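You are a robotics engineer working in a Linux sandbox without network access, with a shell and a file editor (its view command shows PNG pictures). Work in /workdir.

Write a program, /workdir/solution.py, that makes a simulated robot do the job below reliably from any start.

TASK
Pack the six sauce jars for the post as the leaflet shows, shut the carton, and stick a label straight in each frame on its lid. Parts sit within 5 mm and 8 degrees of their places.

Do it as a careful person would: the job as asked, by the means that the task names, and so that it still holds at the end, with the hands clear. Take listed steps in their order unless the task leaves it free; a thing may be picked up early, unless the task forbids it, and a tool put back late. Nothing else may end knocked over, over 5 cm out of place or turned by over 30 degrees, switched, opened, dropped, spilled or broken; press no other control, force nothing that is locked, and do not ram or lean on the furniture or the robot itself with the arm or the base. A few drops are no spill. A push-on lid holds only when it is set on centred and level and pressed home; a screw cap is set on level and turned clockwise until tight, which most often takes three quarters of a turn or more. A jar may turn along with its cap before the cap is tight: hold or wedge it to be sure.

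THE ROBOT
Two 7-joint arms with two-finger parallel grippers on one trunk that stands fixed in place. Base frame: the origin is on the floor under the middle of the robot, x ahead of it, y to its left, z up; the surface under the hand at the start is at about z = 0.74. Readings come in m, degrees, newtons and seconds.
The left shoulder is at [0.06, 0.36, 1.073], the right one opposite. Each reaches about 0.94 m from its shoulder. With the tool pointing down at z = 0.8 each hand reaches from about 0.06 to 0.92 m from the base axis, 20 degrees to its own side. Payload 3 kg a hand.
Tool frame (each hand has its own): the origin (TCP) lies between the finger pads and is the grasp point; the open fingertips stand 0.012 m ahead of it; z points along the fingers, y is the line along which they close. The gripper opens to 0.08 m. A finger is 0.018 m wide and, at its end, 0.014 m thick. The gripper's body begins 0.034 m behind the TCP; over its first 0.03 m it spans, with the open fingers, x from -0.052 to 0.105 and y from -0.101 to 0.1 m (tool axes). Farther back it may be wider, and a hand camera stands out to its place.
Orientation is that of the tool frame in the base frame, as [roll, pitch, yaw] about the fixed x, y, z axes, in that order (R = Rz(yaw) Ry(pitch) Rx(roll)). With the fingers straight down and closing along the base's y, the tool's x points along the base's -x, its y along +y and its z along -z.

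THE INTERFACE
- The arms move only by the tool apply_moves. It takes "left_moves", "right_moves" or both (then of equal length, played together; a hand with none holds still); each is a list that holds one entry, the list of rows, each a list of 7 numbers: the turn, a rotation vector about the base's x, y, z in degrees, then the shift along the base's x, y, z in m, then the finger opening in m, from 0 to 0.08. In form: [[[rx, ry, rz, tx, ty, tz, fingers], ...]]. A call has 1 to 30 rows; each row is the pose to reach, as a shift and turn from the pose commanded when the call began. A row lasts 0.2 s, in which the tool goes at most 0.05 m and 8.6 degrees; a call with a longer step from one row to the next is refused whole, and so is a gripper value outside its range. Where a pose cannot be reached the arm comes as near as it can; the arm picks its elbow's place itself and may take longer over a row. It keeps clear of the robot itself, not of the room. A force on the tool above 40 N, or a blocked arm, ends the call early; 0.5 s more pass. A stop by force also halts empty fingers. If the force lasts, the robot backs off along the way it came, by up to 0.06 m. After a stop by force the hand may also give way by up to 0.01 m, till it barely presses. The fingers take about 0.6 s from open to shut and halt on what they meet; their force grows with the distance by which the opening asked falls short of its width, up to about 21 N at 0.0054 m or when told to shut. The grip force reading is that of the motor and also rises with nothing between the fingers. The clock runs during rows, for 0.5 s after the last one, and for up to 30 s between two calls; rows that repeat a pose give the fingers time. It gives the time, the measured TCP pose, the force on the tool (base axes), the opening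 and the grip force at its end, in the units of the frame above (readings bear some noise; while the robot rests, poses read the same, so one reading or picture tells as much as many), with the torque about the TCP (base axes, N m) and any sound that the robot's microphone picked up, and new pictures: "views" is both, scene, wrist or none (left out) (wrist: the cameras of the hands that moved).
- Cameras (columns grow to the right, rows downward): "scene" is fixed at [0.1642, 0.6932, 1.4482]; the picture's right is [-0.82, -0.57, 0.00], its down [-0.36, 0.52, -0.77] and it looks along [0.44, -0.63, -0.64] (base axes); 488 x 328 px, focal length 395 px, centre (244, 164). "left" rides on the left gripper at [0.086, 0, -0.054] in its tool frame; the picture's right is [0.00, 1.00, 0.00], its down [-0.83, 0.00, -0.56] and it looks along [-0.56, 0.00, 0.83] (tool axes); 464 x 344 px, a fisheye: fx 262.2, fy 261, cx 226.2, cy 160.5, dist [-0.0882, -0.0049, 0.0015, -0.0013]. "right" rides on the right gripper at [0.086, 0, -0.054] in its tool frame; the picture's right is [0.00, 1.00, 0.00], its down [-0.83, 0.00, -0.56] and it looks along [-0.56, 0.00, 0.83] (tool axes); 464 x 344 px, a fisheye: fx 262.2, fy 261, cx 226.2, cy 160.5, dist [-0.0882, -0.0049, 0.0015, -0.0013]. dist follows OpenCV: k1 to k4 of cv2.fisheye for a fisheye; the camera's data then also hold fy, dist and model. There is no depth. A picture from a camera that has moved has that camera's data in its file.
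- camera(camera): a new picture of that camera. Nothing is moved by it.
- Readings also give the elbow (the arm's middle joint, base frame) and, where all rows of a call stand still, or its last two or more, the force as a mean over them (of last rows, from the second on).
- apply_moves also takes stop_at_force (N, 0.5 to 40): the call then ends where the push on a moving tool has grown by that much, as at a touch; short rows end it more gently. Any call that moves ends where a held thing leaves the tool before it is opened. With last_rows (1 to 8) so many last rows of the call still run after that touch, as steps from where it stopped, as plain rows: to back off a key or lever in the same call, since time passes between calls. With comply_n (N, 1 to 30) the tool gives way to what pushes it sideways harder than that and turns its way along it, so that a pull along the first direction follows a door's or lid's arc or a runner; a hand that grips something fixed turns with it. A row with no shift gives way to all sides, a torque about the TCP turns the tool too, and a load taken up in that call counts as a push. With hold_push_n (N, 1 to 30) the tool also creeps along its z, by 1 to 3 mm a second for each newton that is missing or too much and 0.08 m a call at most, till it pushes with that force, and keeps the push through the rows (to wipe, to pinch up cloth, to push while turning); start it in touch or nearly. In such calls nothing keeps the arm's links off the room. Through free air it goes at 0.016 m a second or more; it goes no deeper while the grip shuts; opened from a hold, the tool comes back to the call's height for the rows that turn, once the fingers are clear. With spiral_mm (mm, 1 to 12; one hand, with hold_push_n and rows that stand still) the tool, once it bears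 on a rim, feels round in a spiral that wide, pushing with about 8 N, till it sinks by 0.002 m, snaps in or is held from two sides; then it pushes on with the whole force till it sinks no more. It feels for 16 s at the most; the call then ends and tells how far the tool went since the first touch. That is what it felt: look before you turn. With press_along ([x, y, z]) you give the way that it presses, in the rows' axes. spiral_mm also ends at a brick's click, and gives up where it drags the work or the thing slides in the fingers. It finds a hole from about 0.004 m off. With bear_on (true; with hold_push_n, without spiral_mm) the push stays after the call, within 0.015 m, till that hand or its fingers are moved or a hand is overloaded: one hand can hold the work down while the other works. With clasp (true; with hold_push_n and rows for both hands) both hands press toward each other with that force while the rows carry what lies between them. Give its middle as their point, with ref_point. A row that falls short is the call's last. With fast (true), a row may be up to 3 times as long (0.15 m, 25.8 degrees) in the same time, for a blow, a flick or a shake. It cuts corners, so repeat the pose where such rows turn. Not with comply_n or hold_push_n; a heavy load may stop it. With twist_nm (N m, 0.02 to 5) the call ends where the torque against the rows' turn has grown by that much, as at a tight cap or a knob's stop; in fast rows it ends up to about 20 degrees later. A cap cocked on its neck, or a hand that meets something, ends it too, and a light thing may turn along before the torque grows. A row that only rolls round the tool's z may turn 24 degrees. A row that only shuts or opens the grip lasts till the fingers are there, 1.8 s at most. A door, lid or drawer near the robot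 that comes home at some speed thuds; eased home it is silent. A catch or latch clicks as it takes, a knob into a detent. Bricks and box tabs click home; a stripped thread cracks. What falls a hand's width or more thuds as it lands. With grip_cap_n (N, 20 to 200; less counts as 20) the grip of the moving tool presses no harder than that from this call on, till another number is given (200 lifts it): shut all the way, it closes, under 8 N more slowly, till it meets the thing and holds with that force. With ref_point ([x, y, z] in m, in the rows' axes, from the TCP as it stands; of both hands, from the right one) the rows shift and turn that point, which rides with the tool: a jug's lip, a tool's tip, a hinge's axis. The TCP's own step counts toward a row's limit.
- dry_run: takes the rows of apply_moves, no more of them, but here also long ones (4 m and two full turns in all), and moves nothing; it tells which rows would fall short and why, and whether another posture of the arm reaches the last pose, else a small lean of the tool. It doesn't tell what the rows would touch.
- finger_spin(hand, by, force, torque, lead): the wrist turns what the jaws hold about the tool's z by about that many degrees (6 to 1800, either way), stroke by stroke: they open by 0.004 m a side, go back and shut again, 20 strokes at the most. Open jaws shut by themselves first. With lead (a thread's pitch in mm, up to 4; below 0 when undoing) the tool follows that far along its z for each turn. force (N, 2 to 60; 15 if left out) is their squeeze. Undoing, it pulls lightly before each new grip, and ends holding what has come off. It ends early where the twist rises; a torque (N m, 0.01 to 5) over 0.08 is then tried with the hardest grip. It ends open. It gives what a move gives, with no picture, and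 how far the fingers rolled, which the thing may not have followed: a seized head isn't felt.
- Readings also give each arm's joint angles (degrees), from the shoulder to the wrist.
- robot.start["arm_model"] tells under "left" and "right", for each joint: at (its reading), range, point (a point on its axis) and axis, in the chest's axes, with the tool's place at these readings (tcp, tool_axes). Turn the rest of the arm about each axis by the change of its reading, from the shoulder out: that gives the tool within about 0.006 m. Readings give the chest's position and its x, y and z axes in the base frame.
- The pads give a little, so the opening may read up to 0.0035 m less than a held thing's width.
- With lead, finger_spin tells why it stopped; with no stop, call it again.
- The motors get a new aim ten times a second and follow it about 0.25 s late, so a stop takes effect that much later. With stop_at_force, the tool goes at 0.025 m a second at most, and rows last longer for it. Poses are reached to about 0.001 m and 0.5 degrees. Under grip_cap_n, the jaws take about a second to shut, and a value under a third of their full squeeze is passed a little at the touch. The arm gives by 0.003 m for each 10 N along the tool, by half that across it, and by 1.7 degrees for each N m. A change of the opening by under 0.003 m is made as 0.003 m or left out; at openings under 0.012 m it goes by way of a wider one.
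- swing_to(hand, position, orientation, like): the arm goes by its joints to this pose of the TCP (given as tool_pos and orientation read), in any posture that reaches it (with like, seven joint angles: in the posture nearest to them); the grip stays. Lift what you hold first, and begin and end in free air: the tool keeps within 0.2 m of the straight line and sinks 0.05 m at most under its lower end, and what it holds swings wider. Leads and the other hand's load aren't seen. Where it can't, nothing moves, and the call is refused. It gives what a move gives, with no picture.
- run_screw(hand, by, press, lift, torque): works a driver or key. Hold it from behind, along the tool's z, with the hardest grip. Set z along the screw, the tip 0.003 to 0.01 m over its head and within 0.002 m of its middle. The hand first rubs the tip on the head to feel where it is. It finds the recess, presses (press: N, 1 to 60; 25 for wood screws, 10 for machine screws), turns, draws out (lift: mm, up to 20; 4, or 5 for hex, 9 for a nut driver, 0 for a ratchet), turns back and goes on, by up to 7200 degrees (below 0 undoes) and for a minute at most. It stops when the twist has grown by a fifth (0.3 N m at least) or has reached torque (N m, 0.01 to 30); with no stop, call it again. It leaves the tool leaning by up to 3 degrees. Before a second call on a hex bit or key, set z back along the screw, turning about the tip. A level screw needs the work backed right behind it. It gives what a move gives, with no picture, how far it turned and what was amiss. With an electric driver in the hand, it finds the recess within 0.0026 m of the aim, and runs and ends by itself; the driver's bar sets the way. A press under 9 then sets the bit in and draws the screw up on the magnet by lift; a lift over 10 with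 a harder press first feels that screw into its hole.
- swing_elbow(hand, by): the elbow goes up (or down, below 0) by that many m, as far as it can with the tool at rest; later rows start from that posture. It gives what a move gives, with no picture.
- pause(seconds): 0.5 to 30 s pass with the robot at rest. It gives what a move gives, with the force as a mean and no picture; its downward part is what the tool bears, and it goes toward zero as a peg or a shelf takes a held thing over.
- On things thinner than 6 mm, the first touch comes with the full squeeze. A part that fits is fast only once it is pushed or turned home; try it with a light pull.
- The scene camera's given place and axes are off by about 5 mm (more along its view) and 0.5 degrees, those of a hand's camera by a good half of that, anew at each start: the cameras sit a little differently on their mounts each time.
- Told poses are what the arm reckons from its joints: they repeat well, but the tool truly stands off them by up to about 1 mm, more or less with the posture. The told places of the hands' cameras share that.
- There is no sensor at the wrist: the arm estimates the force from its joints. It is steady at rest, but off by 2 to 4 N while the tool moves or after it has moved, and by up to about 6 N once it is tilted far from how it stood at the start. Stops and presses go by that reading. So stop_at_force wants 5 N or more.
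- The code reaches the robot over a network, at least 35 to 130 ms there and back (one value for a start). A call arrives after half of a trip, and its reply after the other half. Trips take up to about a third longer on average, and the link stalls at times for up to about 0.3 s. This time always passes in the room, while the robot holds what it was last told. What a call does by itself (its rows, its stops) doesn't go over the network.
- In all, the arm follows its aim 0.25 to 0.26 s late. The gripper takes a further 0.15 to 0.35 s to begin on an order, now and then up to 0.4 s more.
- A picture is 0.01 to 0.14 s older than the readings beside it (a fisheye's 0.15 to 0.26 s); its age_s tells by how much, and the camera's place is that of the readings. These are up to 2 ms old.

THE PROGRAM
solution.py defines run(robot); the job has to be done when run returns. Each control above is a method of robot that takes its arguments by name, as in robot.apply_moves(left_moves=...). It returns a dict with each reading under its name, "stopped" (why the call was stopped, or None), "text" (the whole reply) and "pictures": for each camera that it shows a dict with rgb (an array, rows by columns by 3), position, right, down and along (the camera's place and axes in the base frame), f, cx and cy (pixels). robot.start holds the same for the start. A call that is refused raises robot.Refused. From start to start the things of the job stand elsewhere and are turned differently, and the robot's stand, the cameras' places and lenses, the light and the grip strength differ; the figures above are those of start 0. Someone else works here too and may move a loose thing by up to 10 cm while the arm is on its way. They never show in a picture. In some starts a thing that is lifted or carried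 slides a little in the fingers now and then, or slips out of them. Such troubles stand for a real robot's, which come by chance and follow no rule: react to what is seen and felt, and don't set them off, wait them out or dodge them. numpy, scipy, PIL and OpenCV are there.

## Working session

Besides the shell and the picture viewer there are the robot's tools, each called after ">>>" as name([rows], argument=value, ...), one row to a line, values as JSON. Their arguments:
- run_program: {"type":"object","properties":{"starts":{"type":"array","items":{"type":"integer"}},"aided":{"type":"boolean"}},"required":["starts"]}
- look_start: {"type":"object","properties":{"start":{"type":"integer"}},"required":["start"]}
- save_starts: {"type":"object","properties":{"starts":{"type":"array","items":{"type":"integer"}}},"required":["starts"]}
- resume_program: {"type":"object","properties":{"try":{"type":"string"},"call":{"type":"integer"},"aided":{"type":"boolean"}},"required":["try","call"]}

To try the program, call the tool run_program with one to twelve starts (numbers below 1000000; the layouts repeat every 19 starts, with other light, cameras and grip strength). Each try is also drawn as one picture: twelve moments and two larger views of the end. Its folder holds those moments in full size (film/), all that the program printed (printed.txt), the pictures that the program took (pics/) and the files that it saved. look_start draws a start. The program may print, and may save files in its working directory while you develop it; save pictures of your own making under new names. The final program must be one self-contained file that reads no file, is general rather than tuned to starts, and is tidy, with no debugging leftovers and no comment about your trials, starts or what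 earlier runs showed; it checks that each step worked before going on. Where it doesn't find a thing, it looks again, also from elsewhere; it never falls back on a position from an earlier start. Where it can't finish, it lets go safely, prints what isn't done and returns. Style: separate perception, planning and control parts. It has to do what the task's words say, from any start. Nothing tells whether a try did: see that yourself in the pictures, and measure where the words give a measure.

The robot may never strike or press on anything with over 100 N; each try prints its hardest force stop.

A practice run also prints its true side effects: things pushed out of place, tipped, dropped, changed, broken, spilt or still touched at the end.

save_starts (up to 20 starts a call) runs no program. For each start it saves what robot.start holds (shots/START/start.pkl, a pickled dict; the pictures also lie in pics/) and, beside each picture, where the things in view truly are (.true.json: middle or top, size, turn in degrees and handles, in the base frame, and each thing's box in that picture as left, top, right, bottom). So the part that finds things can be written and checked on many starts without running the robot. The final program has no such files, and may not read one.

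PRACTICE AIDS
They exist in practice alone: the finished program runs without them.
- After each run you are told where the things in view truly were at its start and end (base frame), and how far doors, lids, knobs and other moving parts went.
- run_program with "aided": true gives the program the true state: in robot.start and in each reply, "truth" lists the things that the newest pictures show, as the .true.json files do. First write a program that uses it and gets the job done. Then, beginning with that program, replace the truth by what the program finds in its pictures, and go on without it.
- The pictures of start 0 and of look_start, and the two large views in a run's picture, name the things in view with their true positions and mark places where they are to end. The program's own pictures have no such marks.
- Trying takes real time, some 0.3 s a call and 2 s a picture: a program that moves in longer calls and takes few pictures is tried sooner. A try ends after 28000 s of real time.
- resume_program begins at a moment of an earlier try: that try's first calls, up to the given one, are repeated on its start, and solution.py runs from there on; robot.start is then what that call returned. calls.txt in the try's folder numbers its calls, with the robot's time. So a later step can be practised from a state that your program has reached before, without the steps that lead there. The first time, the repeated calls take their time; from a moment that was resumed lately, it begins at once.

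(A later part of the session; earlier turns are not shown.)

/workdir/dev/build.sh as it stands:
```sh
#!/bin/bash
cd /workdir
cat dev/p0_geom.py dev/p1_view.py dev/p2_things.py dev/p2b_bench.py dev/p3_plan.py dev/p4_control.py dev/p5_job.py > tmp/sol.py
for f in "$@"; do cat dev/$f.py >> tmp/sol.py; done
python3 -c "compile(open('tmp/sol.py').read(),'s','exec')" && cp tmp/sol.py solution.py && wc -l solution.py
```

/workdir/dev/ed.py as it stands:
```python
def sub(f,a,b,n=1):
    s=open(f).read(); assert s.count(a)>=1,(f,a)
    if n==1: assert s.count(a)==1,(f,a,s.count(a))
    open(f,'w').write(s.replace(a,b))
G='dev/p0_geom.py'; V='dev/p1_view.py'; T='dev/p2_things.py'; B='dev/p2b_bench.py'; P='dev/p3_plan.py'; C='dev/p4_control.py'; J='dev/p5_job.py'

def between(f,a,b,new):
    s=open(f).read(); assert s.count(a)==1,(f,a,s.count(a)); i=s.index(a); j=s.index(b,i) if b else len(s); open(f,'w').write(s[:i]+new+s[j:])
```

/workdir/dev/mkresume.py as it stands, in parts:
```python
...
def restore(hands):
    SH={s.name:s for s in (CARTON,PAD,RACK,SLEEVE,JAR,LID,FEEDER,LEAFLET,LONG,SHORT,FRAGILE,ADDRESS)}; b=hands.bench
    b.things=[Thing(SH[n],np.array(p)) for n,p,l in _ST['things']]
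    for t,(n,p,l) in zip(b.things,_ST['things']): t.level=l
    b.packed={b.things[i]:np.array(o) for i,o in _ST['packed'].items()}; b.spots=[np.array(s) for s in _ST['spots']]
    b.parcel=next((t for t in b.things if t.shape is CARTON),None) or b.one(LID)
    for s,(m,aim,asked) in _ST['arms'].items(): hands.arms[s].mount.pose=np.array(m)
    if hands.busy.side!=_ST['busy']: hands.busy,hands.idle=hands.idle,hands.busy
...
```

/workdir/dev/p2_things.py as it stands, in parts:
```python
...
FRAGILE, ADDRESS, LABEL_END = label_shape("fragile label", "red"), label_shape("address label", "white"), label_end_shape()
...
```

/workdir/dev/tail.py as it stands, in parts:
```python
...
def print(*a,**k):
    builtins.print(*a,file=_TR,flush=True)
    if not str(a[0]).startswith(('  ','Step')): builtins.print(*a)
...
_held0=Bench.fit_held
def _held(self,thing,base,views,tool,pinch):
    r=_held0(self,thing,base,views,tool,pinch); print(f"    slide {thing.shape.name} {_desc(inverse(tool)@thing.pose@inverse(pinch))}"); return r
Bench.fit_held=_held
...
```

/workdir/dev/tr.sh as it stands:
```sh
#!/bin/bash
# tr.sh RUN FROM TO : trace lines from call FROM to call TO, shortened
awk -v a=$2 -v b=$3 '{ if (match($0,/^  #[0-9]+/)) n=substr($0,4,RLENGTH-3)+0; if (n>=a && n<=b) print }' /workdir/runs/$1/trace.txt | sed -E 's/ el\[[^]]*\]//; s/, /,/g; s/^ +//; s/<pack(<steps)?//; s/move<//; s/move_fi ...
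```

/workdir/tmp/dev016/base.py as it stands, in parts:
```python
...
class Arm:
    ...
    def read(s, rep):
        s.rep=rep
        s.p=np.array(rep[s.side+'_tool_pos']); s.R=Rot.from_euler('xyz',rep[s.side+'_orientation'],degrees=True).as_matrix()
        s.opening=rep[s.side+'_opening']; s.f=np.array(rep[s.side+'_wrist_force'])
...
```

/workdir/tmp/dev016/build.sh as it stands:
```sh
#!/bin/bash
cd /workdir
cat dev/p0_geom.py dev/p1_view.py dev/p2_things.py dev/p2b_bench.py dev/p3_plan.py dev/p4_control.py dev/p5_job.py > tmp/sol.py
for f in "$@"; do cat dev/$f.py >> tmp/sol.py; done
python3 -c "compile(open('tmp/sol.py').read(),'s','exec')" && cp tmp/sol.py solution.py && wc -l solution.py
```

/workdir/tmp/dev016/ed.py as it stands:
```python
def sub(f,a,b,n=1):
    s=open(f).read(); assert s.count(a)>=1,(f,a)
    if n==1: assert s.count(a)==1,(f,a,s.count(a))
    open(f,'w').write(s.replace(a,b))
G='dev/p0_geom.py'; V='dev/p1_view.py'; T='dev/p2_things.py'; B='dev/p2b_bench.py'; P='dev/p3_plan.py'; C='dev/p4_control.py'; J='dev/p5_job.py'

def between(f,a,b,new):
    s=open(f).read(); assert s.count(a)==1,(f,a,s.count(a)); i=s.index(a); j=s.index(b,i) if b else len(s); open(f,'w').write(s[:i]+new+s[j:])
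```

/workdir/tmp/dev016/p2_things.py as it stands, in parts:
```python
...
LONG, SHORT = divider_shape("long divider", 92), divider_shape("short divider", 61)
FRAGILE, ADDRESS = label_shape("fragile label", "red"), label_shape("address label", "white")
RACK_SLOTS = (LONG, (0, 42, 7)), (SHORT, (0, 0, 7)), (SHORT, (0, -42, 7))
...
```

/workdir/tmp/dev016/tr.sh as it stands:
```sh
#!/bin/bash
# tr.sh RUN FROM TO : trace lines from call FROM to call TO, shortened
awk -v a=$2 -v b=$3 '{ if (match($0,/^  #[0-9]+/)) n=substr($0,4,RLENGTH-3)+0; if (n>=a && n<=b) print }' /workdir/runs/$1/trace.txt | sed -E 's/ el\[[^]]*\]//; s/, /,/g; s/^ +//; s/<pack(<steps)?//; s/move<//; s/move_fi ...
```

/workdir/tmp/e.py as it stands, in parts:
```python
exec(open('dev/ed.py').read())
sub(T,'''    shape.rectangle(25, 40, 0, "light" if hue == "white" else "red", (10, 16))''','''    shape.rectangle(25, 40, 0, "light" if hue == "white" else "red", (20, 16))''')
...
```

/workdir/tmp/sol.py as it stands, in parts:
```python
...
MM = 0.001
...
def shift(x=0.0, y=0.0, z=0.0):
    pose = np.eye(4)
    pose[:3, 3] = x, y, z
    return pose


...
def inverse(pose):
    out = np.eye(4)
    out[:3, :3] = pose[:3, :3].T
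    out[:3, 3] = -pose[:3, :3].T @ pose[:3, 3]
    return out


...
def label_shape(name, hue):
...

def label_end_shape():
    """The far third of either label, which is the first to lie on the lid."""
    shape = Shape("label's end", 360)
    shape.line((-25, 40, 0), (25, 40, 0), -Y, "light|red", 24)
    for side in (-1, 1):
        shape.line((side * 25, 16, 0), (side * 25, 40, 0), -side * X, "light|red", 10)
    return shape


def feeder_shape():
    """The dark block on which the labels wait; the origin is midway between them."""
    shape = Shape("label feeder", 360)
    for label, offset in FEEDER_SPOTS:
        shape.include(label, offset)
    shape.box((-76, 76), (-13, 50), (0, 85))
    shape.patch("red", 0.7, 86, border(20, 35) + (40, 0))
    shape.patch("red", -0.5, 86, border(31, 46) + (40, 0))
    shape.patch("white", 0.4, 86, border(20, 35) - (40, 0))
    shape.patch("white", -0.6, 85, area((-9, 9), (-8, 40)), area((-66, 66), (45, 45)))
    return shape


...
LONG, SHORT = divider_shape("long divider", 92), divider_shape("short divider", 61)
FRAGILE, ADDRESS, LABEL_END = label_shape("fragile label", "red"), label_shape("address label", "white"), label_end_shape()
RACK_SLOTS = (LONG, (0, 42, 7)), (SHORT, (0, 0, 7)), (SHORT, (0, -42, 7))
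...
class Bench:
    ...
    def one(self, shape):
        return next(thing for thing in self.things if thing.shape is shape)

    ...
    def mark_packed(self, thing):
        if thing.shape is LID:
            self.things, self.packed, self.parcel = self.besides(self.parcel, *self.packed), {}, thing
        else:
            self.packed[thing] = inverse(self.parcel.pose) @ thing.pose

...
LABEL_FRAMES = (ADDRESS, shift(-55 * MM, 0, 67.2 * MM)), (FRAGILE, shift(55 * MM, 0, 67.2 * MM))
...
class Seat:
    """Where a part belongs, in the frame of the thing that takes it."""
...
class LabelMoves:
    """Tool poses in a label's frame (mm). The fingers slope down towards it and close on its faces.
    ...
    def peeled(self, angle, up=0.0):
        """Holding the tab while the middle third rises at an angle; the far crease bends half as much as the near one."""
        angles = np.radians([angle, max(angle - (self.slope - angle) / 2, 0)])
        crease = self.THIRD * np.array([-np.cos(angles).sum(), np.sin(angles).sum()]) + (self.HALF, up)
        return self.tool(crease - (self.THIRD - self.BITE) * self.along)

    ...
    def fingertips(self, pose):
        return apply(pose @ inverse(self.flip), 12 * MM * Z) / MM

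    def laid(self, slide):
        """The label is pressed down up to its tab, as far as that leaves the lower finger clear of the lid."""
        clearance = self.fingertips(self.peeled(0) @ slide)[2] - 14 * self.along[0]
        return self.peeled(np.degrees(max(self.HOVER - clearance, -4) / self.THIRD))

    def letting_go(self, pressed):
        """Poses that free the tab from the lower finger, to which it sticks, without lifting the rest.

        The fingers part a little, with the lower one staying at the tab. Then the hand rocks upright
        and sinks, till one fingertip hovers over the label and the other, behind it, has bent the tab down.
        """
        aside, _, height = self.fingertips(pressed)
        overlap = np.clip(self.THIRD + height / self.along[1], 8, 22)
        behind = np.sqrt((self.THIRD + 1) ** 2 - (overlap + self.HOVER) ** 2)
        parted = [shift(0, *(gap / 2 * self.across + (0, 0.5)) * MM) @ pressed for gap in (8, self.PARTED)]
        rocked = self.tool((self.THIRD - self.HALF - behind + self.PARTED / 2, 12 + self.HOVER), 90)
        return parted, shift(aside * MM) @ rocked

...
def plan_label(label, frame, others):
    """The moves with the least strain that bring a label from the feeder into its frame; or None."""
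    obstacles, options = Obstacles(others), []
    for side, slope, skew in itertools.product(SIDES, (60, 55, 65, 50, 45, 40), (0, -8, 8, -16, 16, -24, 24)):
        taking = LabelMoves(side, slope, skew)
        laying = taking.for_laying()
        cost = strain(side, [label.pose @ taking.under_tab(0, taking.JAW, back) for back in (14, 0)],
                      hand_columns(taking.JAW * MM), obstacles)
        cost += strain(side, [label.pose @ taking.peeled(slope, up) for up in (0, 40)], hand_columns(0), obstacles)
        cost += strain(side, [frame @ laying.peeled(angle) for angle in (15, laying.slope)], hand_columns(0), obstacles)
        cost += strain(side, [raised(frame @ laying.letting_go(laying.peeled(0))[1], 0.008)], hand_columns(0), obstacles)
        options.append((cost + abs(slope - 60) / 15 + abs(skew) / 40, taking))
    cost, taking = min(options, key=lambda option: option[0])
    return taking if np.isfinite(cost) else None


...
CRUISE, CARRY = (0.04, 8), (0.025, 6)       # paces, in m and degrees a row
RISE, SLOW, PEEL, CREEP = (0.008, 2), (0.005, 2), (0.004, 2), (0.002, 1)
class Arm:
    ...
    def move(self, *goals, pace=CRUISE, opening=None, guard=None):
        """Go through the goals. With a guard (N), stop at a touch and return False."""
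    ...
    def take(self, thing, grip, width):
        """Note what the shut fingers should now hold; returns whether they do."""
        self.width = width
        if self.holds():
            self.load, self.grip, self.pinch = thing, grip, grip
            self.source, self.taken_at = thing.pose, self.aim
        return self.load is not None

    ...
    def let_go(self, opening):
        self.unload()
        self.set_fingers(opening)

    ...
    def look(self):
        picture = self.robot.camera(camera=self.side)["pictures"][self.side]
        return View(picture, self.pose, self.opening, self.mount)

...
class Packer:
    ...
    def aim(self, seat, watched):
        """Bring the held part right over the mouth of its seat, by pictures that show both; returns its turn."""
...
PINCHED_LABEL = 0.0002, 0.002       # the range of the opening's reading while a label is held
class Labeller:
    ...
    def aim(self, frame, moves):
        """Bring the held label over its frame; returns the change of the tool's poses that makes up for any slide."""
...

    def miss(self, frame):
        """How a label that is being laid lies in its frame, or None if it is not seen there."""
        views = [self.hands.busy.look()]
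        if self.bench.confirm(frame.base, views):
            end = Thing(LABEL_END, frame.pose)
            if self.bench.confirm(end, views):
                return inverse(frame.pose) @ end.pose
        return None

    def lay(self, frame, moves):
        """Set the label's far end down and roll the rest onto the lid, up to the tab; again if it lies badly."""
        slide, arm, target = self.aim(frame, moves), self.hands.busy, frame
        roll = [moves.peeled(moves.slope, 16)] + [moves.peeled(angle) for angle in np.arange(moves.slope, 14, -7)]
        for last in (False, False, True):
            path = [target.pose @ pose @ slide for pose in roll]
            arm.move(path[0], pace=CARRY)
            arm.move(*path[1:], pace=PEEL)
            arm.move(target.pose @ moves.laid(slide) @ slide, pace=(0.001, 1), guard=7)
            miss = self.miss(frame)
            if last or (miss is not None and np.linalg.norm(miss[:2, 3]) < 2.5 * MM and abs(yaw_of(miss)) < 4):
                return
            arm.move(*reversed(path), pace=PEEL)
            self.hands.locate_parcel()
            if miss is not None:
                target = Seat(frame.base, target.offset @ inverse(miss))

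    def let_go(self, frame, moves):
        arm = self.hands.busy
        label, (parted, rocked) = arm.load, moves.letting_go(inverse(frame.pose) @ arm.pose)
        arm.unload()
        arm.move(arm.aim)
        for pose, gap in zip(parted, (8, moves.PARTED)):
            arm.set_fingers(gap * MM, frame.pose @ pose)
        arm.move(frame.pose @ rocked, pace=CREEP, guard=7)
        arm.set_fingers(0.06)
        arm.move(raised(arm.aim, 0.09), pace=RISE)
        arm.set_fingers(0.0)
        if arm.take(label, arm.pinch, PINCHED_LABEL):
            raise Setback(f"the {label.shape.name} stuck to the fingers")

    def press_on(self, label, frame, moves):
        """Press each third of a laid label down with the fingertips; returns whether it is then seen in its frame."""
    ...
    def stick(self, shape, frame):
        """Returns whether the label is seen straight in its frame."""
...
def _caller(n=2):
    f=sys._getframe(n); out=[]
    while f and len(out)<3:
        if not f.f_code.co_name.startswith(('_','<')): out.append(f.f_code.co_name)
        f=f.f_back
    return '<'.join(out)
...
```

>>> run_program(starts=[13,23,2,8], aided=true)

```text
start 13: the program ran to its end; ended at 137 s after 67 calls; force stops 0; side effects: jp bill is still touched; picture: runs/024_start13/film.png
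truly, at the start (base frame, m): jar carton middle [0.626, 0.053, 0.763], turned -95.0 degrees; foam pad middle [0.428, 0.075, 0.745], turned -100.0 degrees; long divider middle [0.44, 0.285, 0.764], turned -100.0 degrees; short divider middle [0.399, 0.292, 0.764], turned -100.0 degrees; short divider middle [0.357, 0.299, 0.764], turned -100.0 degrees; net sleeve middle [0.375, -0.087, 0.764], turned 94.0 degrees; sauce jar middle [0.548, -0.115, 0.775], turned -140.0 degrees; net sleeve middle [0.36, -0.169, 0.764], turned -153.0 degrees; sauce jar middle [0.547, -0.196, 0.775], turned -117.0 degrees; net sleeve middle [0.368, -0.28, 0.764], turned 124.0 degrees; sauce jar middle [0.585, -0.269, 0.775], turned 169.0 degrees; net sleeve middle [0.465, -0.11, 0.764], turned -8.0 degrees; sauce jar middle [0.661, -0.098, 0.775], turned -65.0 degrees; net sleeve middle [0.454, -0.197, 0.764], turned 155.0 degrees; sauce jar middle [0.695, -0.218, 0.775], turned -77.0 degrees; net sleeve middle [0.713, -0.292, 0.764], turned 6.0 degrees
truly, at the end (base frame, m): jar carton middle [0.626, 0.054, 0.763], turned -95.0 degrees; foam pad middle [0.428, 0.075, 0.745], turned -100.0 degrees; long divider middle [0.44, 0.285, 0.764], turned -100.0 degrees; short divider middle [0.399, 0.292, 0.764], turned -100.0 degrees; short divider middle [0.357, 0.299, 0.764], turned -100.0 degrees; net sleeve middle [0.375, -0.087, 0.764], turned 94.0 degrees; sauce jar middle [0.548, -0.115, 0.775], turned -140.0 degrees; net sleeve middle [0.36, -0.169, 0.764], turned -153.0 degrees; sauce jar middle [0.547, -0.196, 0.775], turned -117.0 degrees; net sleeve middle [0.368, -0.28, 0.764], turned 124.0 degrees; sauce jar middle [0.585, -0.269, 0.775], turned 169.0 degrees; net sleeve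 middle [0.465, -0.11, 0.764], turned -8.0 degrees; sauce jar middle [0.661, -0.098, 0.775], turned -65.0 degrees; net sleeve middle [0.454, -0.197, 0.764], turned 155.0 degrees; sauce jar middle [0.695, -0.218, 0.775], turned -77.0 degrees; net sleeve middle [0.713, -0.292, 0.764], turned 6.0 degrees
"solution.py", line 1919, in run
    for step in leaflet_steps(hands, flaws):
                ~~~~~~~~~~~~~^^^^^^^^^^^^^^
  File "solution.py", line 2034, in leaflet_steps
    if not labeller.stick(shape, Seat(bench.parcel, offset)):
           ~~~~~~~~~~~~~~^^^^^^^^^^^^^^^^^^^^^^^^^^^^^^^^^^^
  File "solution.py", line 2008, in g
    return f(self,*a,**k)
  File "solution.py", line 1877, in stick
    self.lay(frame, moves)
    ~~~~~~~~^^^^^^^^^^^^^^
  File "solution.py", line 1827, in lay
    slide, arm, target = self.aim(frame, moves), self.hands.busy, frame
                         ~~~~~~~~^^^^^^^^^^^^^^
  File "solution.py", line 1812, in aim
    self.bench.fit_held(label, frame.base, views, arm.pose, arm.pinch, (0, -4, -8, 4, 8))
    ~~~~~~~~~~~~~~~~~~~^^^^^^^^^^^^^^^^^^^^^^^^^^^^^^^^^^^^^^^^^^^^^^^^^^^^^^^^^^^^^^^^^^
TypeError: _held() takes 6 positional arguments but 7 were given

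cpu 18.333783389

start 23: the program ran to its end; ended at 141 s after 67 calls; force stops 0; side effects: jp bill is still touched; picture: runs/024_start23/film.png
truly, at the start (base frame, m): jar carton middle [0.608, 0.007, 0.763], turned -90.0 degrees; foam pad middle [0.408, 0.02, 0.745], turned 119.0 degrees; long divider middle [0.435, 0.236, 0.764], turned -124.0 degrees; short divider middle [0.4, 0.26, 0.764], turned -124.0 degrees; short divider middle [0.365, 0.284, 0.764], turned -124.0 degrees; net sleeve middle [0.367, -0.157, 0.764], turned 97.0 degrees; sauce jar middle [0.601, 0.173, 0.775], turned -14.0 degrees; net sleeve middle [0.339, -0.24, 0.764], turned 29.0 degrees; sauce jar middle [0.542, -0.195, 0.775], turned -105.0 degrees; net sleeve middle [0.358, -0.328, 0.764], turned 120.0 degrees; sauce jar middle [0.592, -0.333, 0.775], turned 23.0 degrees; net sleeve middle [0.452, -0.144, 0.764], turned 138.0 degrees; sauce jar middle [0.677, -0.165, 0.775], turned -77.0 degrees; net sleeve middle [0.433, -0.245, 0.764], turned 172.0 degrees; sauce jar middle [0.679, -0.234, 0.775], turned -78.0 degrees; net sleeve middle [0.443, -0.319, 0.764], turned -175.0 degrees
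truly, at the end (base frame, m): jar carton middle [0.608, 0.007, 0.763], turned -90.0 degrees; foam pad middle [0.408, 0.02, 0.745], turned 119.0 degrees; long divider middle [0.435, 0.236, 0.764], turned -124.0 degrees; short divider middle [0.4, 0.26, 0.764], turned -124.0 degrees; short divider middle [0.365, 0.284, 0.764], turned -124.0 degrees; net sleeve middle [0.367, -0.157, 0.764], turned 97.0 degrees; sauce jar middle [0.601, 0.173, 0.775], turned -14.0 degrees; net sleeve middle [0.339, -0.24, 0.764], turned 29.0 degrees; sauce jar middle [0.542, -0.195, 0.775], turned -105.0 degrees; net sleeve middle [0.358, -0.328, 0.764], turned 120.0 degrees; sauce jar middle [0.592, -0.333, 0.775], turned 23.0 degrees; net sleeve middle [0.452, -0.144, 0.764], turned 138.0 degrees; sauce jar middle [0.677, -0.165, 0.775], turned -77.0 degrees; net sleeve middle [0.433, -0.245, 0.764], turned 172.0 degrees; sauce jar middle [0.679, -0.234, 0.775], turned -78.0 degrees; net sleeve middle [0.443, -0.319, 0.764], turned -175.0 degrees
"solution.py", line 1919, in run
    for step in leaflet_steps(hands, flaws):
                ~~~~~~~~~~~~~^^^^^^^^^^^^^^
  File "solution.py", line 2034, in leaflet_steps
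    if not labeller.stick(shape, Seat(bench.parcel, offset)):
           ~~~~~~~~~~~~~~^^^^^^^^^^^^^^^^^^^^^^^^^^^^^^^^^^^
  File "solution.py", line 2008, in g
    return f(self,*a,**k)
  File "solution.py", line 1877, in stick
    self.lay(frame, moves)
    ~~~~~~~~^^^^^^^^^^^^^^
  File "solution.py", line 1827, in lay
    slide, arm, target = self.aim(frame, moves), self.hands.busy, frame
                         ~~~~~~~~^^^^^^^^^^^^^^
  File "solution.py", line 1812, in aim
    self.bench.fit_held(label, frame.base, views, arm.pose, arm.pinch, (0, -4, -8, 4, 8))
    ~~~~~~~~~~~~~~~~~~~^^^^^^^^^^^^^^^^^^^^^^^^^^^^^^^^^^^^^^^^^^^^^^^^^^^^^^^^^^^^^^^^^^
TypeError: _held() takes 6 positional arguments but 7 were given

cpu 17.898799218

start 2: the program ran to its end; ended at 138 s after 67 calls; force stops 0; side effects: jp bill is still touched; picture: runs/024_start2/film.png
truly, at the start (base frame, m): jar carton middle [0.713, 0.096, 0.763], turned -95.0 degrees; foam pad middle [0.516, 0.138, 0.745], turned 19.0 degrees; long divider middle [0.537, 0.365, 0.764], turned -88.0 degrees; short divider middle [0.495, 0.363, 0.764], turned -88.0 degrees; short divider middle [0.453, 0.362, 0.764], turned -88.0 degrees; net sleeve middle [0.447, -0.027, 0.764], turned -41.0 degrees; sauce jar middle [0.646, -0.06, 0.775], turned -145.0 degrees; net sleeve middle [0.421, -0.134, 0.764], turned 24.0 degrees; sauce jar middle [0.611, -0.155, 0.775], turned -109.0 degrees; net sleeve middle [0.527, -0.24, 0.764], turned 11.0 degrees; sauce jar middle [0.615, -0.234, 0.775], turned -96.0 degrees; net sleeve middle [0.545, -0.069, 0.764], turned -172.0 degrees; sauce jar middle [0.76, -0.052, 0.775], turned -83.0 degrees; net sleeve middle [0.512, -0.156,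 0.764], turned 45.0 degrees; sauce jar middle [0.689, -0.165, 0.775], turned -45.0 degrees; net sleeve middle [0.823, -0.221, 0.764], turned -137.0 degrees
truly, at the end (base frame, m): jar carton middle [0.713, 0.096, 0.763], turned -95.0 degrees; foam pad middle [0.516, 0.138, 0.745], turned 19.0 degrees; long divider middle [0.537, 0.365, 0.764], turned -88.0 degrees; short divider middle [0.495, 0.363, 0.764], turned -88.0 degrees; short divider middle [0.453, 0.362, 0.764], turned -88.0 degrees; net sleeve middle [0.447, -0.027, 0.764], turned -41.0 degrees; sauce jar middle [0.646, -0.06, 0.775], turned -145.0 degrees; net sleeve middle [0.421, -0.134, 0.764], turned 24.0 degrees; sauce jar middle [0.611, -0.155, 0.775], turned -109.0 degrees; net sleeve middle [0.527, -0.24, 0.764], turned 11.0 degrees; sauce jar middle [0.615, -0.234, 0.775], turned -96.0 degrees; net sleeve middle [0.545, -0.069, 0.764], turned -172.0 degrees; sauce jar middle [0.76, -0.052, 0.775], turned -83.0 degrees; net sleeve middle [0.512, -0.156, 0.764], turned 45.0 degrees; sauce jar middle [0.689, -0.165, 0.775], turned -45.0 degrees; net sleeve middle [0.823, -0.221, 0.764], turned -137.0 degrees
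"solution.py", line 1919, in run
    for step in leaflet_steps(hands, flaws):
                ~~~~~~~~~~~~~^^^^^^^^^^^^^^
  File "solution.py", line 2034, in leaflet_steps
    if not labeller.stick(shape, Seat(bench.parcel, offset)):
           ~~~~~~~~~~~~~~^^^^^^^^^^^^^^^^^^^^^^^^^^^^^^^^^^^
  File "solution.py", line 2008, in g
    return f(self,*a,**k)
  File "solution.py", line 1877, in stick
    self.lay(frame, moves)
    ~~~~~~~~^^^^^^^^^^^^^^
  File "solution.py", line 1827, in lay
    slide, arm, target = self.aim(frame, moves), self.hands.busy, frame
                         ~~~~~~~~^^^^^^^^^^^^^^
  File "solution.py", line 1812, in aim
    self.bench.fit_held(label, frame.base, views, arm.pose, arm.pinch, (0, -4, -8, 4, 8))
    ~~~~~~~~~~~~~~~~~~~^^^^^^^^^^^^^^^^^^^^^^^^^^^^^^^^^^^^^^^^^^^^^^^^^^^^^^^^^^^^^^^^^^
TypeError: _held() takes 6 positional arguments but 7 were given

cpu 18.59474197

start 8: the program ran to its end; ended at 142 s after 70 calls; force stops 0; side effects: jp bill is still touched; picture: runs/024_start8/film.png
truly, at the start (base frame, m): jar carton middle [0.735, 0.11, 0.763], turned -91.0 degrees; foam pad middle [0.565, 0.115, 0.745], turned -94.0 degrees; long divider middle [0.547, 0.371, 0.764], turned -70.0 degrees; short divider middle [0.508, 0.356, 0.764], turned -70.0 degrees; short divider middle [0.468, 0.341, 0.764], turned -70.0 degrees; net sleeve middle [0.52, -0.043, 0.764], turned -4.0 degrees; sauce jar middle [0.923, -0.201, 0.775], turned -33.0 degrees; net sleeve middle [0.462, -0.188, 0.764], turned 94.0 degrees; sauce jar middle [0.682, -0.136, 0.775], turned -108.0 degrees; net sleeve middle [0.43, -0.043, 0.764], turned 170.0 degrees; sauce jar middle [0.638, -0.213, 0.775], turned -154.0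 degrees; net sleeve middle [0.625, -0.05, 0.764], turned -118.0 degrees; sauce jar middle [0.718, -0.048, 0.775], turned 82.0 degrees; net sleeve middle [0.551, -0.14, 0.764], turned 143.0 degrees; sauce jar middle [0.802, -0.101, 0.775], turned -134.0 degrees; net sleeve middle [0.543, -0.24, 0.764], turned 173.0 degrees
truly, at the end (base frame, m): jar carton middle [0.736, 0.11, 0.763], turned -91.0 degrees; foam pad middle [0.565, 0.115, 0.745], turned -94.0 degrees; long divider middle [0.547, 0.371, 0.764], turned -70.0 degrees; short divider middle [0.508, 0.356, 0.764], turned -70.0 degrees; short divider middle [0.468, 0.341, 0.764], turned -70.0 degrees; net sleeve middle [0.52, -0.043, 0.764], turned -4.0 degrees; sauce jar middle [0.923, -0.201, 0.775], turned -33.0 degrees; net sleeve middle [0.462, -0.188, 0.764], turned 94.0 degrees; sauce jar middle [0.682, -0.136, 0.775], turned -108.0 degrees; net sleeve middle [0.43, -0.043, 0.764], turned 170.0 degrees; sauce jar middle [0.638, -0.213, 0.775], turned -154.0 degrees; net sleeve middle [0.625, -0.05, 0.764], turned -118.0 degrees; sauce jar middle [0.718, -0.048, 0.775], turned 82.0 degrees; net sleeve middle [0.551, -0.14, 0.764], turned 143.0 degrees; sauce jar middle [0.802, -0.101, 0.775], turned -134.0 degrees; net sleeve middle [0.543, -0.24, 0.764], turned 173.0 degrees
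"solution.py", line 1919, in run
    for step in leaflet_steps(hands, flaws):
                ~~~~~~~~~~~~~^^^^^^^^^^^^^^
  File "solution.py", line 2034, in leaflet_steps
    if not labeller.stick(shape, Seat(bench.parcel, offset)):
           ~~~~~~~~~~~~~~^^^^^^^^^^^^^^^^^^^^^^^^^^^^^^^^^^^
  File "solution.py", line 2008, in g
    return f(self,*a,**k)
  File "solution.py", line 1877, in stick
    self.lay(frame, moves)
    ~~~~~~~~^^^^^^^^^^^^^^
  File "solution.py", line 1827, in lay
    slide, arm, target = self.aim(frame, moves), self.hands.busy, frame
                         ~~~~~~~~^^^^^^^^^^^^^^
  File "solution.py", line 1812, in aim
    self.bench.fit_held(label, frame.base, views, arm.pose, arm.pinch, (0, -4, -8, 4, 8))
    ~~~~~~~~~~~~~~~~~~~^^^^^^^^^^^^^^^^^^^^^^^^^^^^^^^^^^^^^^^^^^^^^^^^^^^^^^^^^^^^^^^^^^
TypeError: _held() takes 6 positional arguments but 7 were given

cpu 19.079755093
```

```bash
cd /workdir; python3 - <<'EOF'
exec(open('dev/ed.py').read())
sub('dev/tail.py','def _held(self,thing,base,views,tool,pinch):\n    r=_held0(self,thing,base,views,tool,pinch)','def _held(self,thing,base,views,tool,pinch,*a):\n    r=_held0(self,thing,base,views,tool,pinch,*a)')
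EOF
cat > dev/xlabel.py <<'EOF'


def leaflet_steps(hands, flaws):
    bench, labeller = hands.bench, Labeller(hands)
    yield "restore"
    restore(hands); arm=hands.busy; label=bench.one(ADDRESS); moves=LabelMoves('left',70,0); arm.asked=0.0
    assert arm.take(label,moves.grip,PINCHED_LABEL)
    frame=Seat(bench.parcel,LABEL_FRAMES[0][1])
    labeller.lay(frame,moves); labeller.let_go(frame,moves); print('straight',labeller.press_on(label,frame,moves)); bench.mark_packed(label)
    for shape, offset in LABEL_FRAMES[1:]:
        yield f"the {shape.name}"
        if not labeller.stick(shape, Seat(bench.parcel, offset)):
            flaws.append(f"the {shape.name} is not seen straight in its frame")
EOF
dev/build.sh tail xstate xlabel
```

```text
2044 solution.py
```

>>> resume_program(try="018_start13", call=377, aided=true)

```text
start 13: the program ran to its end; ended at 1009 s after 73 calls; force stops 0; side effects: jp warn is still touched; picture: runs/025_start13/film.png
truly, at the start (base frame, m): jar carton middle [0.626, 0.053, 0.763], turned -95.0 degrees; foam pad middle [0.428, 0.075, 0.745], turned -100.0 degrees; long divider middle [0.44, 0.285, 0.764], turned -100.0 degrees; short divider middle [0.399, 0.292, 0.764], turned -100.0 degrees; short divider middle [0.357, 0.299, 0.764], turned -100.0 degrees; net sleeve middle [0.375, -0.087, 0.764], turned 94.0 degrees; sauce jar middle [0.548, -0.115, 0.775], turned -140.0 degrees; net sleeve middle [0.36, -0.169, 0.764], turned -153.0 degrees; sauce jar middle [0.547, -0.196, 0.775], turned -117.0 degrees; net sleeve middle [0.368, -0.28, 0.764], turned 124.0 degrees; sauce jar middle [0.585, -0.269, 0.775], turned 169.0 degrees; net sleeve middle [0.465, -0.11, 0.764], turned -8.0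 degrees; sauce jar middle [0.661, -0.098, 0.775], turned -65.0 degrees; net sleeve middle [0.454, -0.197, 0.764], turned 155.0 degrees; sauce jar middle [0.695, -0.218, 0.775], turned -77.0 degrees; net sleeve middle [0.713, -0.292, 0.764], turned 6.0 degrees
truly, at the end (base frame, m): jar carton middle [0.626, 0.049, 0.763], turned -94.0 degrees; foam pad middle [0.626, 0.049, 0.749], turned -94.0 degrees; long divider middle [0.626, 0.049, 0.771], turned -94.0 degrees; short divider middle [0.628, 0.08, 0.771], turned -4.0 degrees; short divider middle [0.624, 0.018, 0.777], turned -4.0 degrees; net sleeve middle [0.601, 0.114, 0.778], turned 119.0 degrees; sauce jar middle [0.601, 0.115, 0.789], turned -144.0 degrees; net sleeve middle [0.596, 0.052, 0.778], turned -157.0 degrees; sauce jar middle [0.659, 0.049, 0.789], turned -60.0 degrees; net sleeve middle [0.593, -0.011, 0.778], turned 152.0 degrees; sauce jar middle [0.654, -0.015, 0.789], turned -166.0 degrees; net sleeve middle [0.662, 0.11, 0.778], turned 48.0 degrees; sauce jar middle [0.662, 0.111, 0.789], turned -99.0 degrees; net sleeve middle [0.658, 0.048, 0.778], turned -164.0 degrees; sauce jar middle [0.595, 0.052, 0.789], turned -51.0 degrees; net sleeve middle [0.653, -0.016, 0.778], turned 45.0 degrees
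straight True
Not done: the fragile label and what follows, as the lid cannot be found.
cpu 6.356717485
```

```bash
cd /workdir; cat > dev/lb.sh <<'EOF'
#!/bin/bash
# lb.sh RUN... : label results in brief
for r in "$@"; do echo "== $r"; /workdir/dev/tr.sh $r 0 9999 400 | grep -E "fit_pair (add|frag)|slide (add|frag)|confirm label|confirm (add|frag).*831\.|Setback|Not done|(lay|let_go)<.*stopped|miss<|confirm lid.*moved" | awk '/confirm lid/{match($0,/moved \[[^]]*\]/); m=substr($0,RSTART+7,RLENGTH-8); split(m,a," "); if (a[1]^2+a[2]^2>1) print "   lid moved",m; next} {print}' | sed -E 's/ e\[.*F/ F/; s/\["stopped.*/STOP/; s/ -> True//; /PIC/d; s/(confirm [^[]*)\[[^]]*\]/\1/; s/(fit_pair [^[]*)\[[^]]*\] moved \[[^]]*\]/\1/' | cut -c1-130; done
EOF
chmod +x dev/lb.sh; dev/lb.sh 025_start13
```

```text
== 025_start13
fit_pair address label sup 0.98/57  TRUE-est [0.2,-0.4,-0.1] yaw -0.4
slide address label [-1.1 0.1 -7.8 | 0 0.4 0]
confirm label's end sup 1.00/44  moved [0.1 -0.2 0 | 0 0 0.1]
confirm address label sup 1.00/75  moved [-0.1 -2.6 0 | 0 0 0.0] TRUE-est [0.2,-0.3,-0.2] yaw -0.2
fit_pair fragile label sup 0.98/56  TRUE-est [0.3,-0.4,-0.3] yaw -0.6
slide fragile label [-1.9 0 -2.4 | 0 0.8 -0.2]
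confirm label's end -> False sup 1.00/10  moved [0 0.0 0 | 0 0.0 0]
Not done: the fragile label and what follows,as the lid cannot be found.
```

```bash
cd /workdir; dev/tr.sh 025_start13 3 999 200 | grep -v "press_on<\|pinch_tab" | head -80
```

```text
#3 t853.0 r travel<post_watcher n16 [445.0 -27.9 965.5 | 180 36.9 -150.1] e[-0.1,0,-0.3] F[0,-0.4,-0.3] op0.0798 gf0.0 
#4 PIC 0 l views<locate_parcel<aim
confirm lid -> True sup 0.78/255 [626.4 50.3 764.0 | 0 0 -93.9] moved [-0.1 0.1 0 | 0 0 0] TRUE-est [0.6,-0.3,0] yaw -0.1
fit_pair address label -> True sup 0.98/57 [629.8 104.4 893.1 | -90.1 0.2 -93.8] moved [0.8 -7.8 0.1 | 0 0 0.4] TRUE-est [0.2,-0.4,-0.1] yaw -0.4
fit_pair lid -> True sup 0.79/259 [626.3 50.3 764.0 | 0 0 -93.9] TRUE-est [0.7,-0.3,0] yaw -0.1
slide address label [-1.1 0.1 -7.8 | 0 0.4 0]
#6 t855.1 l lay<leaflet_steps n6 [646.4 105.2 912.6 | 160.0 0.5 86.2] e[0.2,0.1,-0.1] F[2.2,-0.8,0.5] op0.0003 gf43.6 
#7 t860.8 l lay<leaflet_steps n26 [612.7 107.4 856.3 | 160.0 0.5 86.2] e[-0.2,0,0.2] F[3.1,0.4,1.7] op0.0003 gf44.0 
#8 t863.4 l lay<leaflet_steps n10 [610.9 107.4 849.3 | 160.0 0.4 86.2] e[-0.3,-0.1,0.2] F[0.8,-0.1,3.1] op0.0003 gf43.9 
#9 PIC 2 l miss<lay<leaflet_steps
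confirm lid -> True sup 0.77/75 [627.1 50.2 764.0 | 0 0 -93.8] moved [0.1 0.7 0 | 0 0 0.1] TRUE-est [-0.1,-0.2,0] yaw -0.2
confirm label's end -> True sup 1.00/44 [630.5 104.9 831.2 | 0 0 -93.7] moved [0.1 -0.2 0 | 0 0 0.1]
#10 t864.3 l let_go<leaflet_steps n1 [611.0 107.4 849.3 | 160.0 0.4 86.2] e[-0.1,0,0.2] F[0.9,-0.1,3.0] op0.0003 gf44.0 
#11 t865.8 l set_fingers<let_go<leaflet_steps n3 [614.7 106.9 850.4 | 160.0 0.4 86.2] e[0,-0.3,-0.8] F[1.8,-0.4,-0.4] op0.0088 gf0.2 
#12 t867.4 l set_fingers<let_go<leaflet_steps n3 [623.1 106.2 854.6 | 160.0 0.4 86.2] e[0,-0.4,0.4] F[-0.1,1.1,-0.7] op0.0259 gf0.6 
#13 t872.6 l let_go<leaflet_steps n23 [612.9 107.0 845.0 | 180 0 86.1] e[0.2,-0.2,0] F[3.1,1.0,-0.2] op0.0259 gf0.0 
#14 t873.9 l set_fingers<let_go<leaflet_steps n2 [612.9 107.0 845.0 | 180 0 86.1] e[0.1,-0.1,0] F[3.1,1.1,-0.3] op0.0598 gf0.1 
#15 t877.3 l let_go<leaflet_steps n14 [613.3 107.3 935.0 | 180 0 86.1] e[0.5,0.2,0] F[1.7,1.5,-1.3] op0.0598 gf0.0 
#16 t878.8 l set_fingers<let_go<leaflet_steps n2 [613.3 107.3 935.0 | 180 0 86.1] e[0.3,0.1,0] F[1.8,1.5,-1.3] op0.0 gf34.1 
confirm lid -> True sup 0.77/246 [626.7 50.1 764.0 | 0 0 -93.8] moved [0.1 -0.3 0 | 0 0 0] TRUE-est [0.3,-1.1,0] yaw -0.2
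confirm address label -> True sup 1.00/75 [627.8 105.3 831.2 | 0 0 -93.8] moved [-0.1 -2.6 0 | 0 0 0.0] TRUE-est [0.2,-0.3,-0.2] yaw -0.2
straight True
Step: the fragile label.
STATE after call 28: stick fragile label
#29 t902.1 r travel<use n16 [419.7 -460.5 1039.5 | 180 -0.1 179.9] e[-0.3,-0.5,-0.5] F[-1.0,1.7,1.4] op0.0798 gf0.0 
#30 t905.5 l travel<approach n14 [859.3 261.0 886.5 | 148.9 13.4 103.3] e[-0.3,0.3,-0.1] F[3.1,1.5,2.0] op0.0437 gf0.0 
#31 PIC 5 l locate<approach<peel
confirm fragile label -> True sup 1.00/72 [892.4 276.0 826.0 | 0 0 -68.3] moved [-2.1 1.4 0 | 0 0 0] TRUE-est [0.6,0,-1.0] yaw 0.3
#42 t930.1 l peel<stick n30 [892.4 275.7 924.6 | 149.1 13.7 103.5] e[-0.2,-0.4,-0.3] F[3.2,0.6,-0.1] op0.0003 gf41.2 
#43 t937.4 l travel<aim n29 [622.9 -5.0 925.0 | 180 15.9 86.6] e[-0.2,-0.3,-0.2] F[1.7,-0.1,-1.0] op0.0003 gf41.6 
#44 t940.4 r travel<post_watcher n12 [430.6 -140.0 1076.6 | 180 20.9 -139.9] e[0.2,0.4,0] F[-0.3,-0.5,-0.4] op0.0798 gf0.2 
#45 PIC 6 l views<locate_parcel<aim
confirm lid -> True sup 0.73/241 [626.7 50.0 764.0 | 0 0 -93.9] moved [0.2 -0.1 0 | 0 0 -0.1] TRUE-est [0.3,-1.0,0] yaw -0.1
fit_pair fragile label -> True sup 0.98/56 [622.7 -5.6 888.3 | -90.3 0.9 -93.3] moved [0.7 -2.8 0 | 0 -0.2 0.8] TRUE-est [0.3,-0.4,-0.3] yaw -0.6
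fit_pair lid -> True sup 0.74/241 [626.7 50.0 764.0 | 0 0 -93.9] TRUE-est [0.3,-1.0,0] yaw -0.1
slide fragile label [-1.9 0 -2.4 | 0 0.8 -0.2]
#47 t942.5 l lay<stick n6 [636.3 -4.8 919.6 | 159.2 15.9 80.3] e[-0.4,-0.1,0.3] F[1.1,0.9,2.7] op0.0003 gf42.0 
#48 t948.5 l lay<stick n27 [603.9 -2.1 862.6 | 159.3 15.6 80.1] e[0.5,0.3,-0.1] F[2.5,1.8,2.1] op0.0003 gf41.3 
#49 t951.8 l lay<stick n14 [602.5 -2.4 853.2 | 159.0 15.6 79.8] e[0.8,-0.1,2.2] F[2.7,0,5.3] op0.0003 gf40.8 
#50 PIC 8 l miss<lay<stick
confirm lid -> True sup 0.80/56 [627.2 49.6 764.0 | 0 0 -93.7] moved [0.4 0.5 0 | 0 0.0 0.2] TRUE-est [-0.2,-0.6,0] yaw -0.3
confirm label's end -> False sup 1.00/10 [623.6 -5.3 831.2 | 0 0 -93.7] moved [0 0.0 0 | 0 0.0 0]
#51 t958.3 l lay<stick n29 [636.4 -4.6 918.3 | 159.3 15.7 80.1] e[-0.3,0.1,-1.0] F[1.2,1.7,0] op0.0003 gf41.9 
#52 PIC 9 l views<locate_parcel<lay
confirm lid -> False sup 0.32/208 [627.2 49.6 764.0 | 0 0 -93.7] moved [0 0.0 0 | 0 0.0 0] TRUE-est [6.8,-0.6,37.0] yaw -0.3
search lid -> False sup 0.32/208 [627.2 49.6 764.0 | 0 0 -93.7] moved [0 0.0 0 | 0 0.0 0] TRUE-est [6.8,-0.6,37.0] yaw -0.3
#54 t965.4 l travel<use n30 [420.0 500.2 1039.4 | 180 0 179.9] e[0,0.2,-0.6] F[2.0,-1.0,0.6] op0.0003 gf41.6 
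#55 PIC 11 r locate<locate_parcel<lay
confirm lid -> False sup 0.32/152 [627.2 49.6 764.0 | 0 0 -93.7] moved [0 0.0 0 | 0 0.0 0]
search lid -> False sup 0.32/152 [627.2 49.6 764.0 | 0 0 -93.7] moved [0 0.0 0 | 0 0.0 0]
#56 t969.1 r travel<view_of n11 [559.7 0.8 957.9 | 180 -0.1 -144.3] e[-0.3,-0.2,0.1] F[0.2,1.6,1.4] op0.0798 gf0.0 
#57 PIC 12 r view_of<locate<locate_parcel
confirm lid -> False sup 0.28/157 [627.2 49.6 764.0 | 0 0 -93.7] moved [0 0.0 0 | 0 0.0 0]
search lid -> False sup 0.28/157 [627.2 49.6 764.0 | 0 0 -93.7] moved [0 0.0 0 | 0 0.0 0]
#58 t972.1 r travel<view_of n10 [551.3 82.9 957.5 | 180 -0.2 156.0] e[-0.3,-0.6,-0.3] F[0.3,0.4,1.4] op0.0798 gf0.1 
#59 PIC 13 r view_of<locate<locate_parcel
confirm lid -> False sup 0.28/163 [627.2 49.6 764.0 | 0 0 -93.7] moved [0 0.0 0 | 0 0.0 0]
search lid -> False sup 0.28/163 [627.2 49.6 764.0 | 0 0 -93.7] moved [0 0.0 0 | 0 0.0 0]
#60 t976.6 r travel<view_of n18 [635.9 -32.9 957.9 | 180 0.2 -84.4] e[0.3,0,0.1] F[-1.3,0.2,0.7] op0.0798 gf0.1 
#61 PIC 14 r view_of<locate<locate_parcel
confirm lid -> False sup 0.23/125 [627.2 49.6 764.0 | 0 0 -93.7] moved [0 0.0 0 | 0 0.0 0]
search lid -> False sup 0.23/125 [627.2 49.6 764.0 | 0 0 -93.7] moved [0 0.0 0 | 0 0.0 0]
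search lid -> False sup 0.23/125 [627.2 49.6 764.0 | 0 0 -93.7] moved [0 0.0 0 | 0 0.0 0]
#62 t982.1 r travel<sweep n20 [409.9 180 1045.4 | -179.9 -9.9 179.9] e[-0.1,0,0.4] F[-0.1,0.6,0] op0.0798 gf0.1 
#63 PIC 15 r sweep<locate<locate_parcel
#64 t985.2 r travel<sweep n12 [720.5 -200.2 1045.0 | 180 0 -179.9] e[0.5,-0.2,0] F[-0.9,0.2,1.5] op0.0798 gf0.1 
#65 PIC 16 r sweep<locate<locate_parcel
#66 t987.5 r travel<sweep n7 [559.9 -299.6 1045.0 | 180 -4.8 -179.9] e[-0.1,0.4,0] F[-0.4,0.1,-0.3] op0.0798 gf0.1 
#67 PIC 17 r sweep<locate<locate_parcel
search lid -> False sup 0.23/125 [627.2 49.6 764.0 | 0 0 -93.7] moved [0 0.0 0 | 0 0.0 0]
#68 t990.8 r travel<use n10 [419.7 -459.8 1040.3 | 180 -0.3 179.8] e[-0.3,0.2,0.3] F[-0.8,0.8,0.9] op0.0798 gf0.0 
#69 t997.4 l travel<set_down n30 [867.9 266.0 898.6 | 148.8 13.9 103.4] e[-0.2,-0.3,-0.2] F[1.5,1.1,-0.9] op0.0003 gf41.6 
#70 t1000.3 l set_down<put_back n13 [868.1 266.4 851.8 | 148.8 13.8 103.4] e[0,0.1,4.0] F[2.2,0.1,0.7] op0.0003 gf41.3 ["stopped in row 12 (left hand): the force on the tool changed by as much as was 
#71 t1001.7 l set_fingers<let_go<set_down n2 [868.1 266.4 852.1 | 148.8 13.8 103.4] e[0,0.0,0.3] F[1.9,-0.1,0.8] op0.0185 gf0.0 
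#72 t1004.4 l set_down<put_back n11 [868.0 266.3 921.9 | 148.8 13.8 103.4] e[-0.1,-0.1,0] F[3.6,2.9,-1.2] op0.0185 gf0.3 
#73 t1009.0 l travel<use n20 [419.6 499.6 1039.5 | 180 0 179.8] e[-0.4,-0.4,-0.5] F[1.5,0.3,-0.9] op0.0798 gf0.0 
Not done: the fragile label and what follows,as the lid cannot be found.
cpu 6.356717485
```

```bash
cd /workdir; cat > tmp/e.py <<'EOF'
exec(open('dev/ed.py').read())
between(T,'def label_end_shape():','def feeder_shape():','')
sub(T,'''FRAGILE, ADDRESS, LABEL_END = label_shape("fragile label", "red"), label_shape("address label", "white"), label_end_shape()''','''FRAGILE, ADDRESS = label_shape("fragile label", "red"), label_shape("address label", "white")''')
between(J,'    def miss(self, frame):','    def let_go(self, frame, moves):','''    def lay(self, frame, moves):
        """Set the label's far end down and roll the rest onto the lid, up to the tab."""
        slide, arm = self.aim(frame, moves), self.hands.busy
        arm.move(frame.pose @ moves.peeled(moves.slope, 16) @ slide, pace=CARRY)
        arm.move(*(frame.pose @ moves.peeled(angle) @ slide for angle in np.arange(moves.slope, 14, -7)), pace=PEEL)
        arm.move(frame.pose @ moves.laid(slide) @ slide, pace=(0.001, 1), guard=7)

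''')
sub(J,'moves.letting_go(inverse(frame.pose) @ arm.pose)','moves.letting_go(inverse(frame.pose) @ arm.pose, arm.grip)')
sub(P,'def letting_go(self, pressed):','def letting_go(self, pressed, grip):')
sub(P,'''        aside, _, height = self.fingertips(pressed)
        overlap = np.clip(self.THIRD + height / self.along[1], 8, 22)
''','''        overlap = np.clip(self.fingertips(inverse(grip))[1] + self.HALF, 6, 23)
''')
sub(P,'return parted, shift(aside * MM) @ rocked','return parted, shift(self.fingertips(pressed)[0] * MM) @ rocked')
sub(P,'laying.letting_go(laying.peeled(0))[1]','laying.letting_go(laying.peeled(0), laying.grip)[1]')
EOF
python3 tmp/e.py
cat > dev/xlabel.py <<'EOF'


_play1=Arm._play
def _play2(self,poses,openings,**kw):
    c=_caller()
    _play1(self,poses,openings,**kw)
    if 'let_go' in c: self.look()
Arm._play=_play2
def leaflet_steps(hands, flaws):
    bench, labeller = hands.bench, Labeller(hands)
    yield "restore"
    restore(hands); arm=hands.busy; label=bench.one(ADDRESS); moves=LabelMoves('left',70,0); arm.asked=0.0
    assert arm.take(label,moves.grip,PINCHED_LABEL)
    frame=Seat(bench.parcel,LABEL_FRAMES[0][1])
    labeller.lay(frame,moves); labeller.let_go(frame,moves); print('straight',labeller.press_on(label,frame,moves)); bench.mark_packed(label)
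    for shape, offset in LABEL_FRAMES[1:]:
        yield f"the {shape.name}"
        if not labeller.stick(shape, Seat(bench.parcel, offset)):
            flaws.append(f"the {shape.name} is not seen straight in its frame")
EOF
dev/build.sh tail xstate xlabel;  python3 - <<'EOF'
import sys; sys.argv=['x']
exec(open('/workdir/tmp/sol.py').read().split('# ---- development logging')[0])
for sk in (0,16):
  m=LabelMoves('left',70,sk)
  for z in (-9,-7,0,8):
    s=inverse(shift(z=z*MM)); p=m.laid(s)@s; g=shift(z=z*MM)@m.grip; print(z,np.round(p[:3,3]*1000,1),np.round(m.fingertips(p),1),np.round(m.fingertips(inverse(g))[1]+40,1), np.round(m.letting_go(p,g)[1][:3,3]*1000,1))
EOF
```

```text
2021 solution.py
-9 [  0.  -18.4  17.9] [  0.  -14.3   6.6] 23.5 [  0.  -12.6  13.8]
-7 [  0.  -19.2  17.9] [  0.  -15.1   6.6] 21.5 [  0.  -15.3  13.8]
0 [  0.  -21.4  18.8] [  0.  -17.3   7.5] 14.5 [  0.  -22.7  13.8]
8 [  0.  -24.1  26.3] [  0. -20.  15.] 6.5 [  0.  -26.7  13.8]
-9 [ -2.5 -19.2  19.8] [ -2.5 -14.4   6.6] 23.2 [ -2.5 -12.6  15.8]
-7 [ -1.9 -20.   19.8] [ -1.9 -15.2   6.6] 21.2 [ -1.9 -15.7  15.8]
0 [  0.  -22.1  20.6] [  0.  -17.3   7.5] 14.5 [  0.  -22.7  15.8]
8 [  2.2 -24.7  27.9] [  2.2 -19.9  14.7] 6.8 [  2.2 -26.6  15.8]
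```

>>> resume_program(try="018_start13", call=377, aided=true)

```text
start 13: the program ran to its end; ended at 997 s after 83 calls; force stops 0; side effects: none; picture: runs/026_start13/film.png
truly, at the start (base frame, m): jar carton middle [0.626, 0.053, 0.763], turned -95.0 degrees; foam pad middle [0.428, 0.075, 0.745], turned -100.0 degrees; long divider middle [0.44, 0.285, 0.764], turned -100.0 degrees; short divider middle [0.399, 0.292, 0.764], turned -100.0 degrees; short divider middle [0.357, 0.299, 0.764], turned -100.0 degrees; net sleeve middle [0.375, -0.087, 0.764], turned 94.0 degrees; sauce jar middle [0.548, -0.115, 0.775], turned -140.0 degrees; net sleeve middle [0.36, -0.169, 0.764], turned -153.0 degrees; sauce jar middle [0.547, -0.196, 0.775], turned -117.0 degrees; net sleeve middle [0.368, -0.28, 0.764], turned 124.0 degrees; sauce jar middle [0.585, -0.269, 0.775], turned 169.0 degrees; net sleeve middle [0.465, -0.11, 0.764], turned -8.0 degrees; sauce jar middle [0.661, -0.098, 0.775], turned -65.0 degrees; net sleeve middle [0.454, -0.197, 0.764], turned 155.0 degrees; sauce jar middle [0.695, -0.218, 0.775], turned -77.0 degrees; net sleeve middle [0.713, -0.292, 0.764], turned 6.0 degrees
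truly, at the end (base frame, m): jar carton middle [0.626, 0.049, 0.763], turned -94.0 degrees; carton lid middle [0.627, 0.049, 0.815], turned 86.0 degrees; address label middle [0.631, 0.105, 0.831], turned -93.0 degrees; fragile label middle [0.625, -0.005, 0.831], turned -94.0 degrees; blue label roll middle [0.443, 0.543, 0.76], turned -10.0 degrees; red label roll middle [0.533, 0.543, 0.76], turned -90.0 degrees; spool block middle [0.533, 0.633, 0.747], turned -90.0 degrees; yellow label roll middle [0.623, 0.543, 0.76], turned -50.0 degrees; divider stand middle [0.398, 0.292, 0.749], turned -100.0 degrees
straight True
The parcel is packed, shut and labelled.
cpu 4.569968199
```

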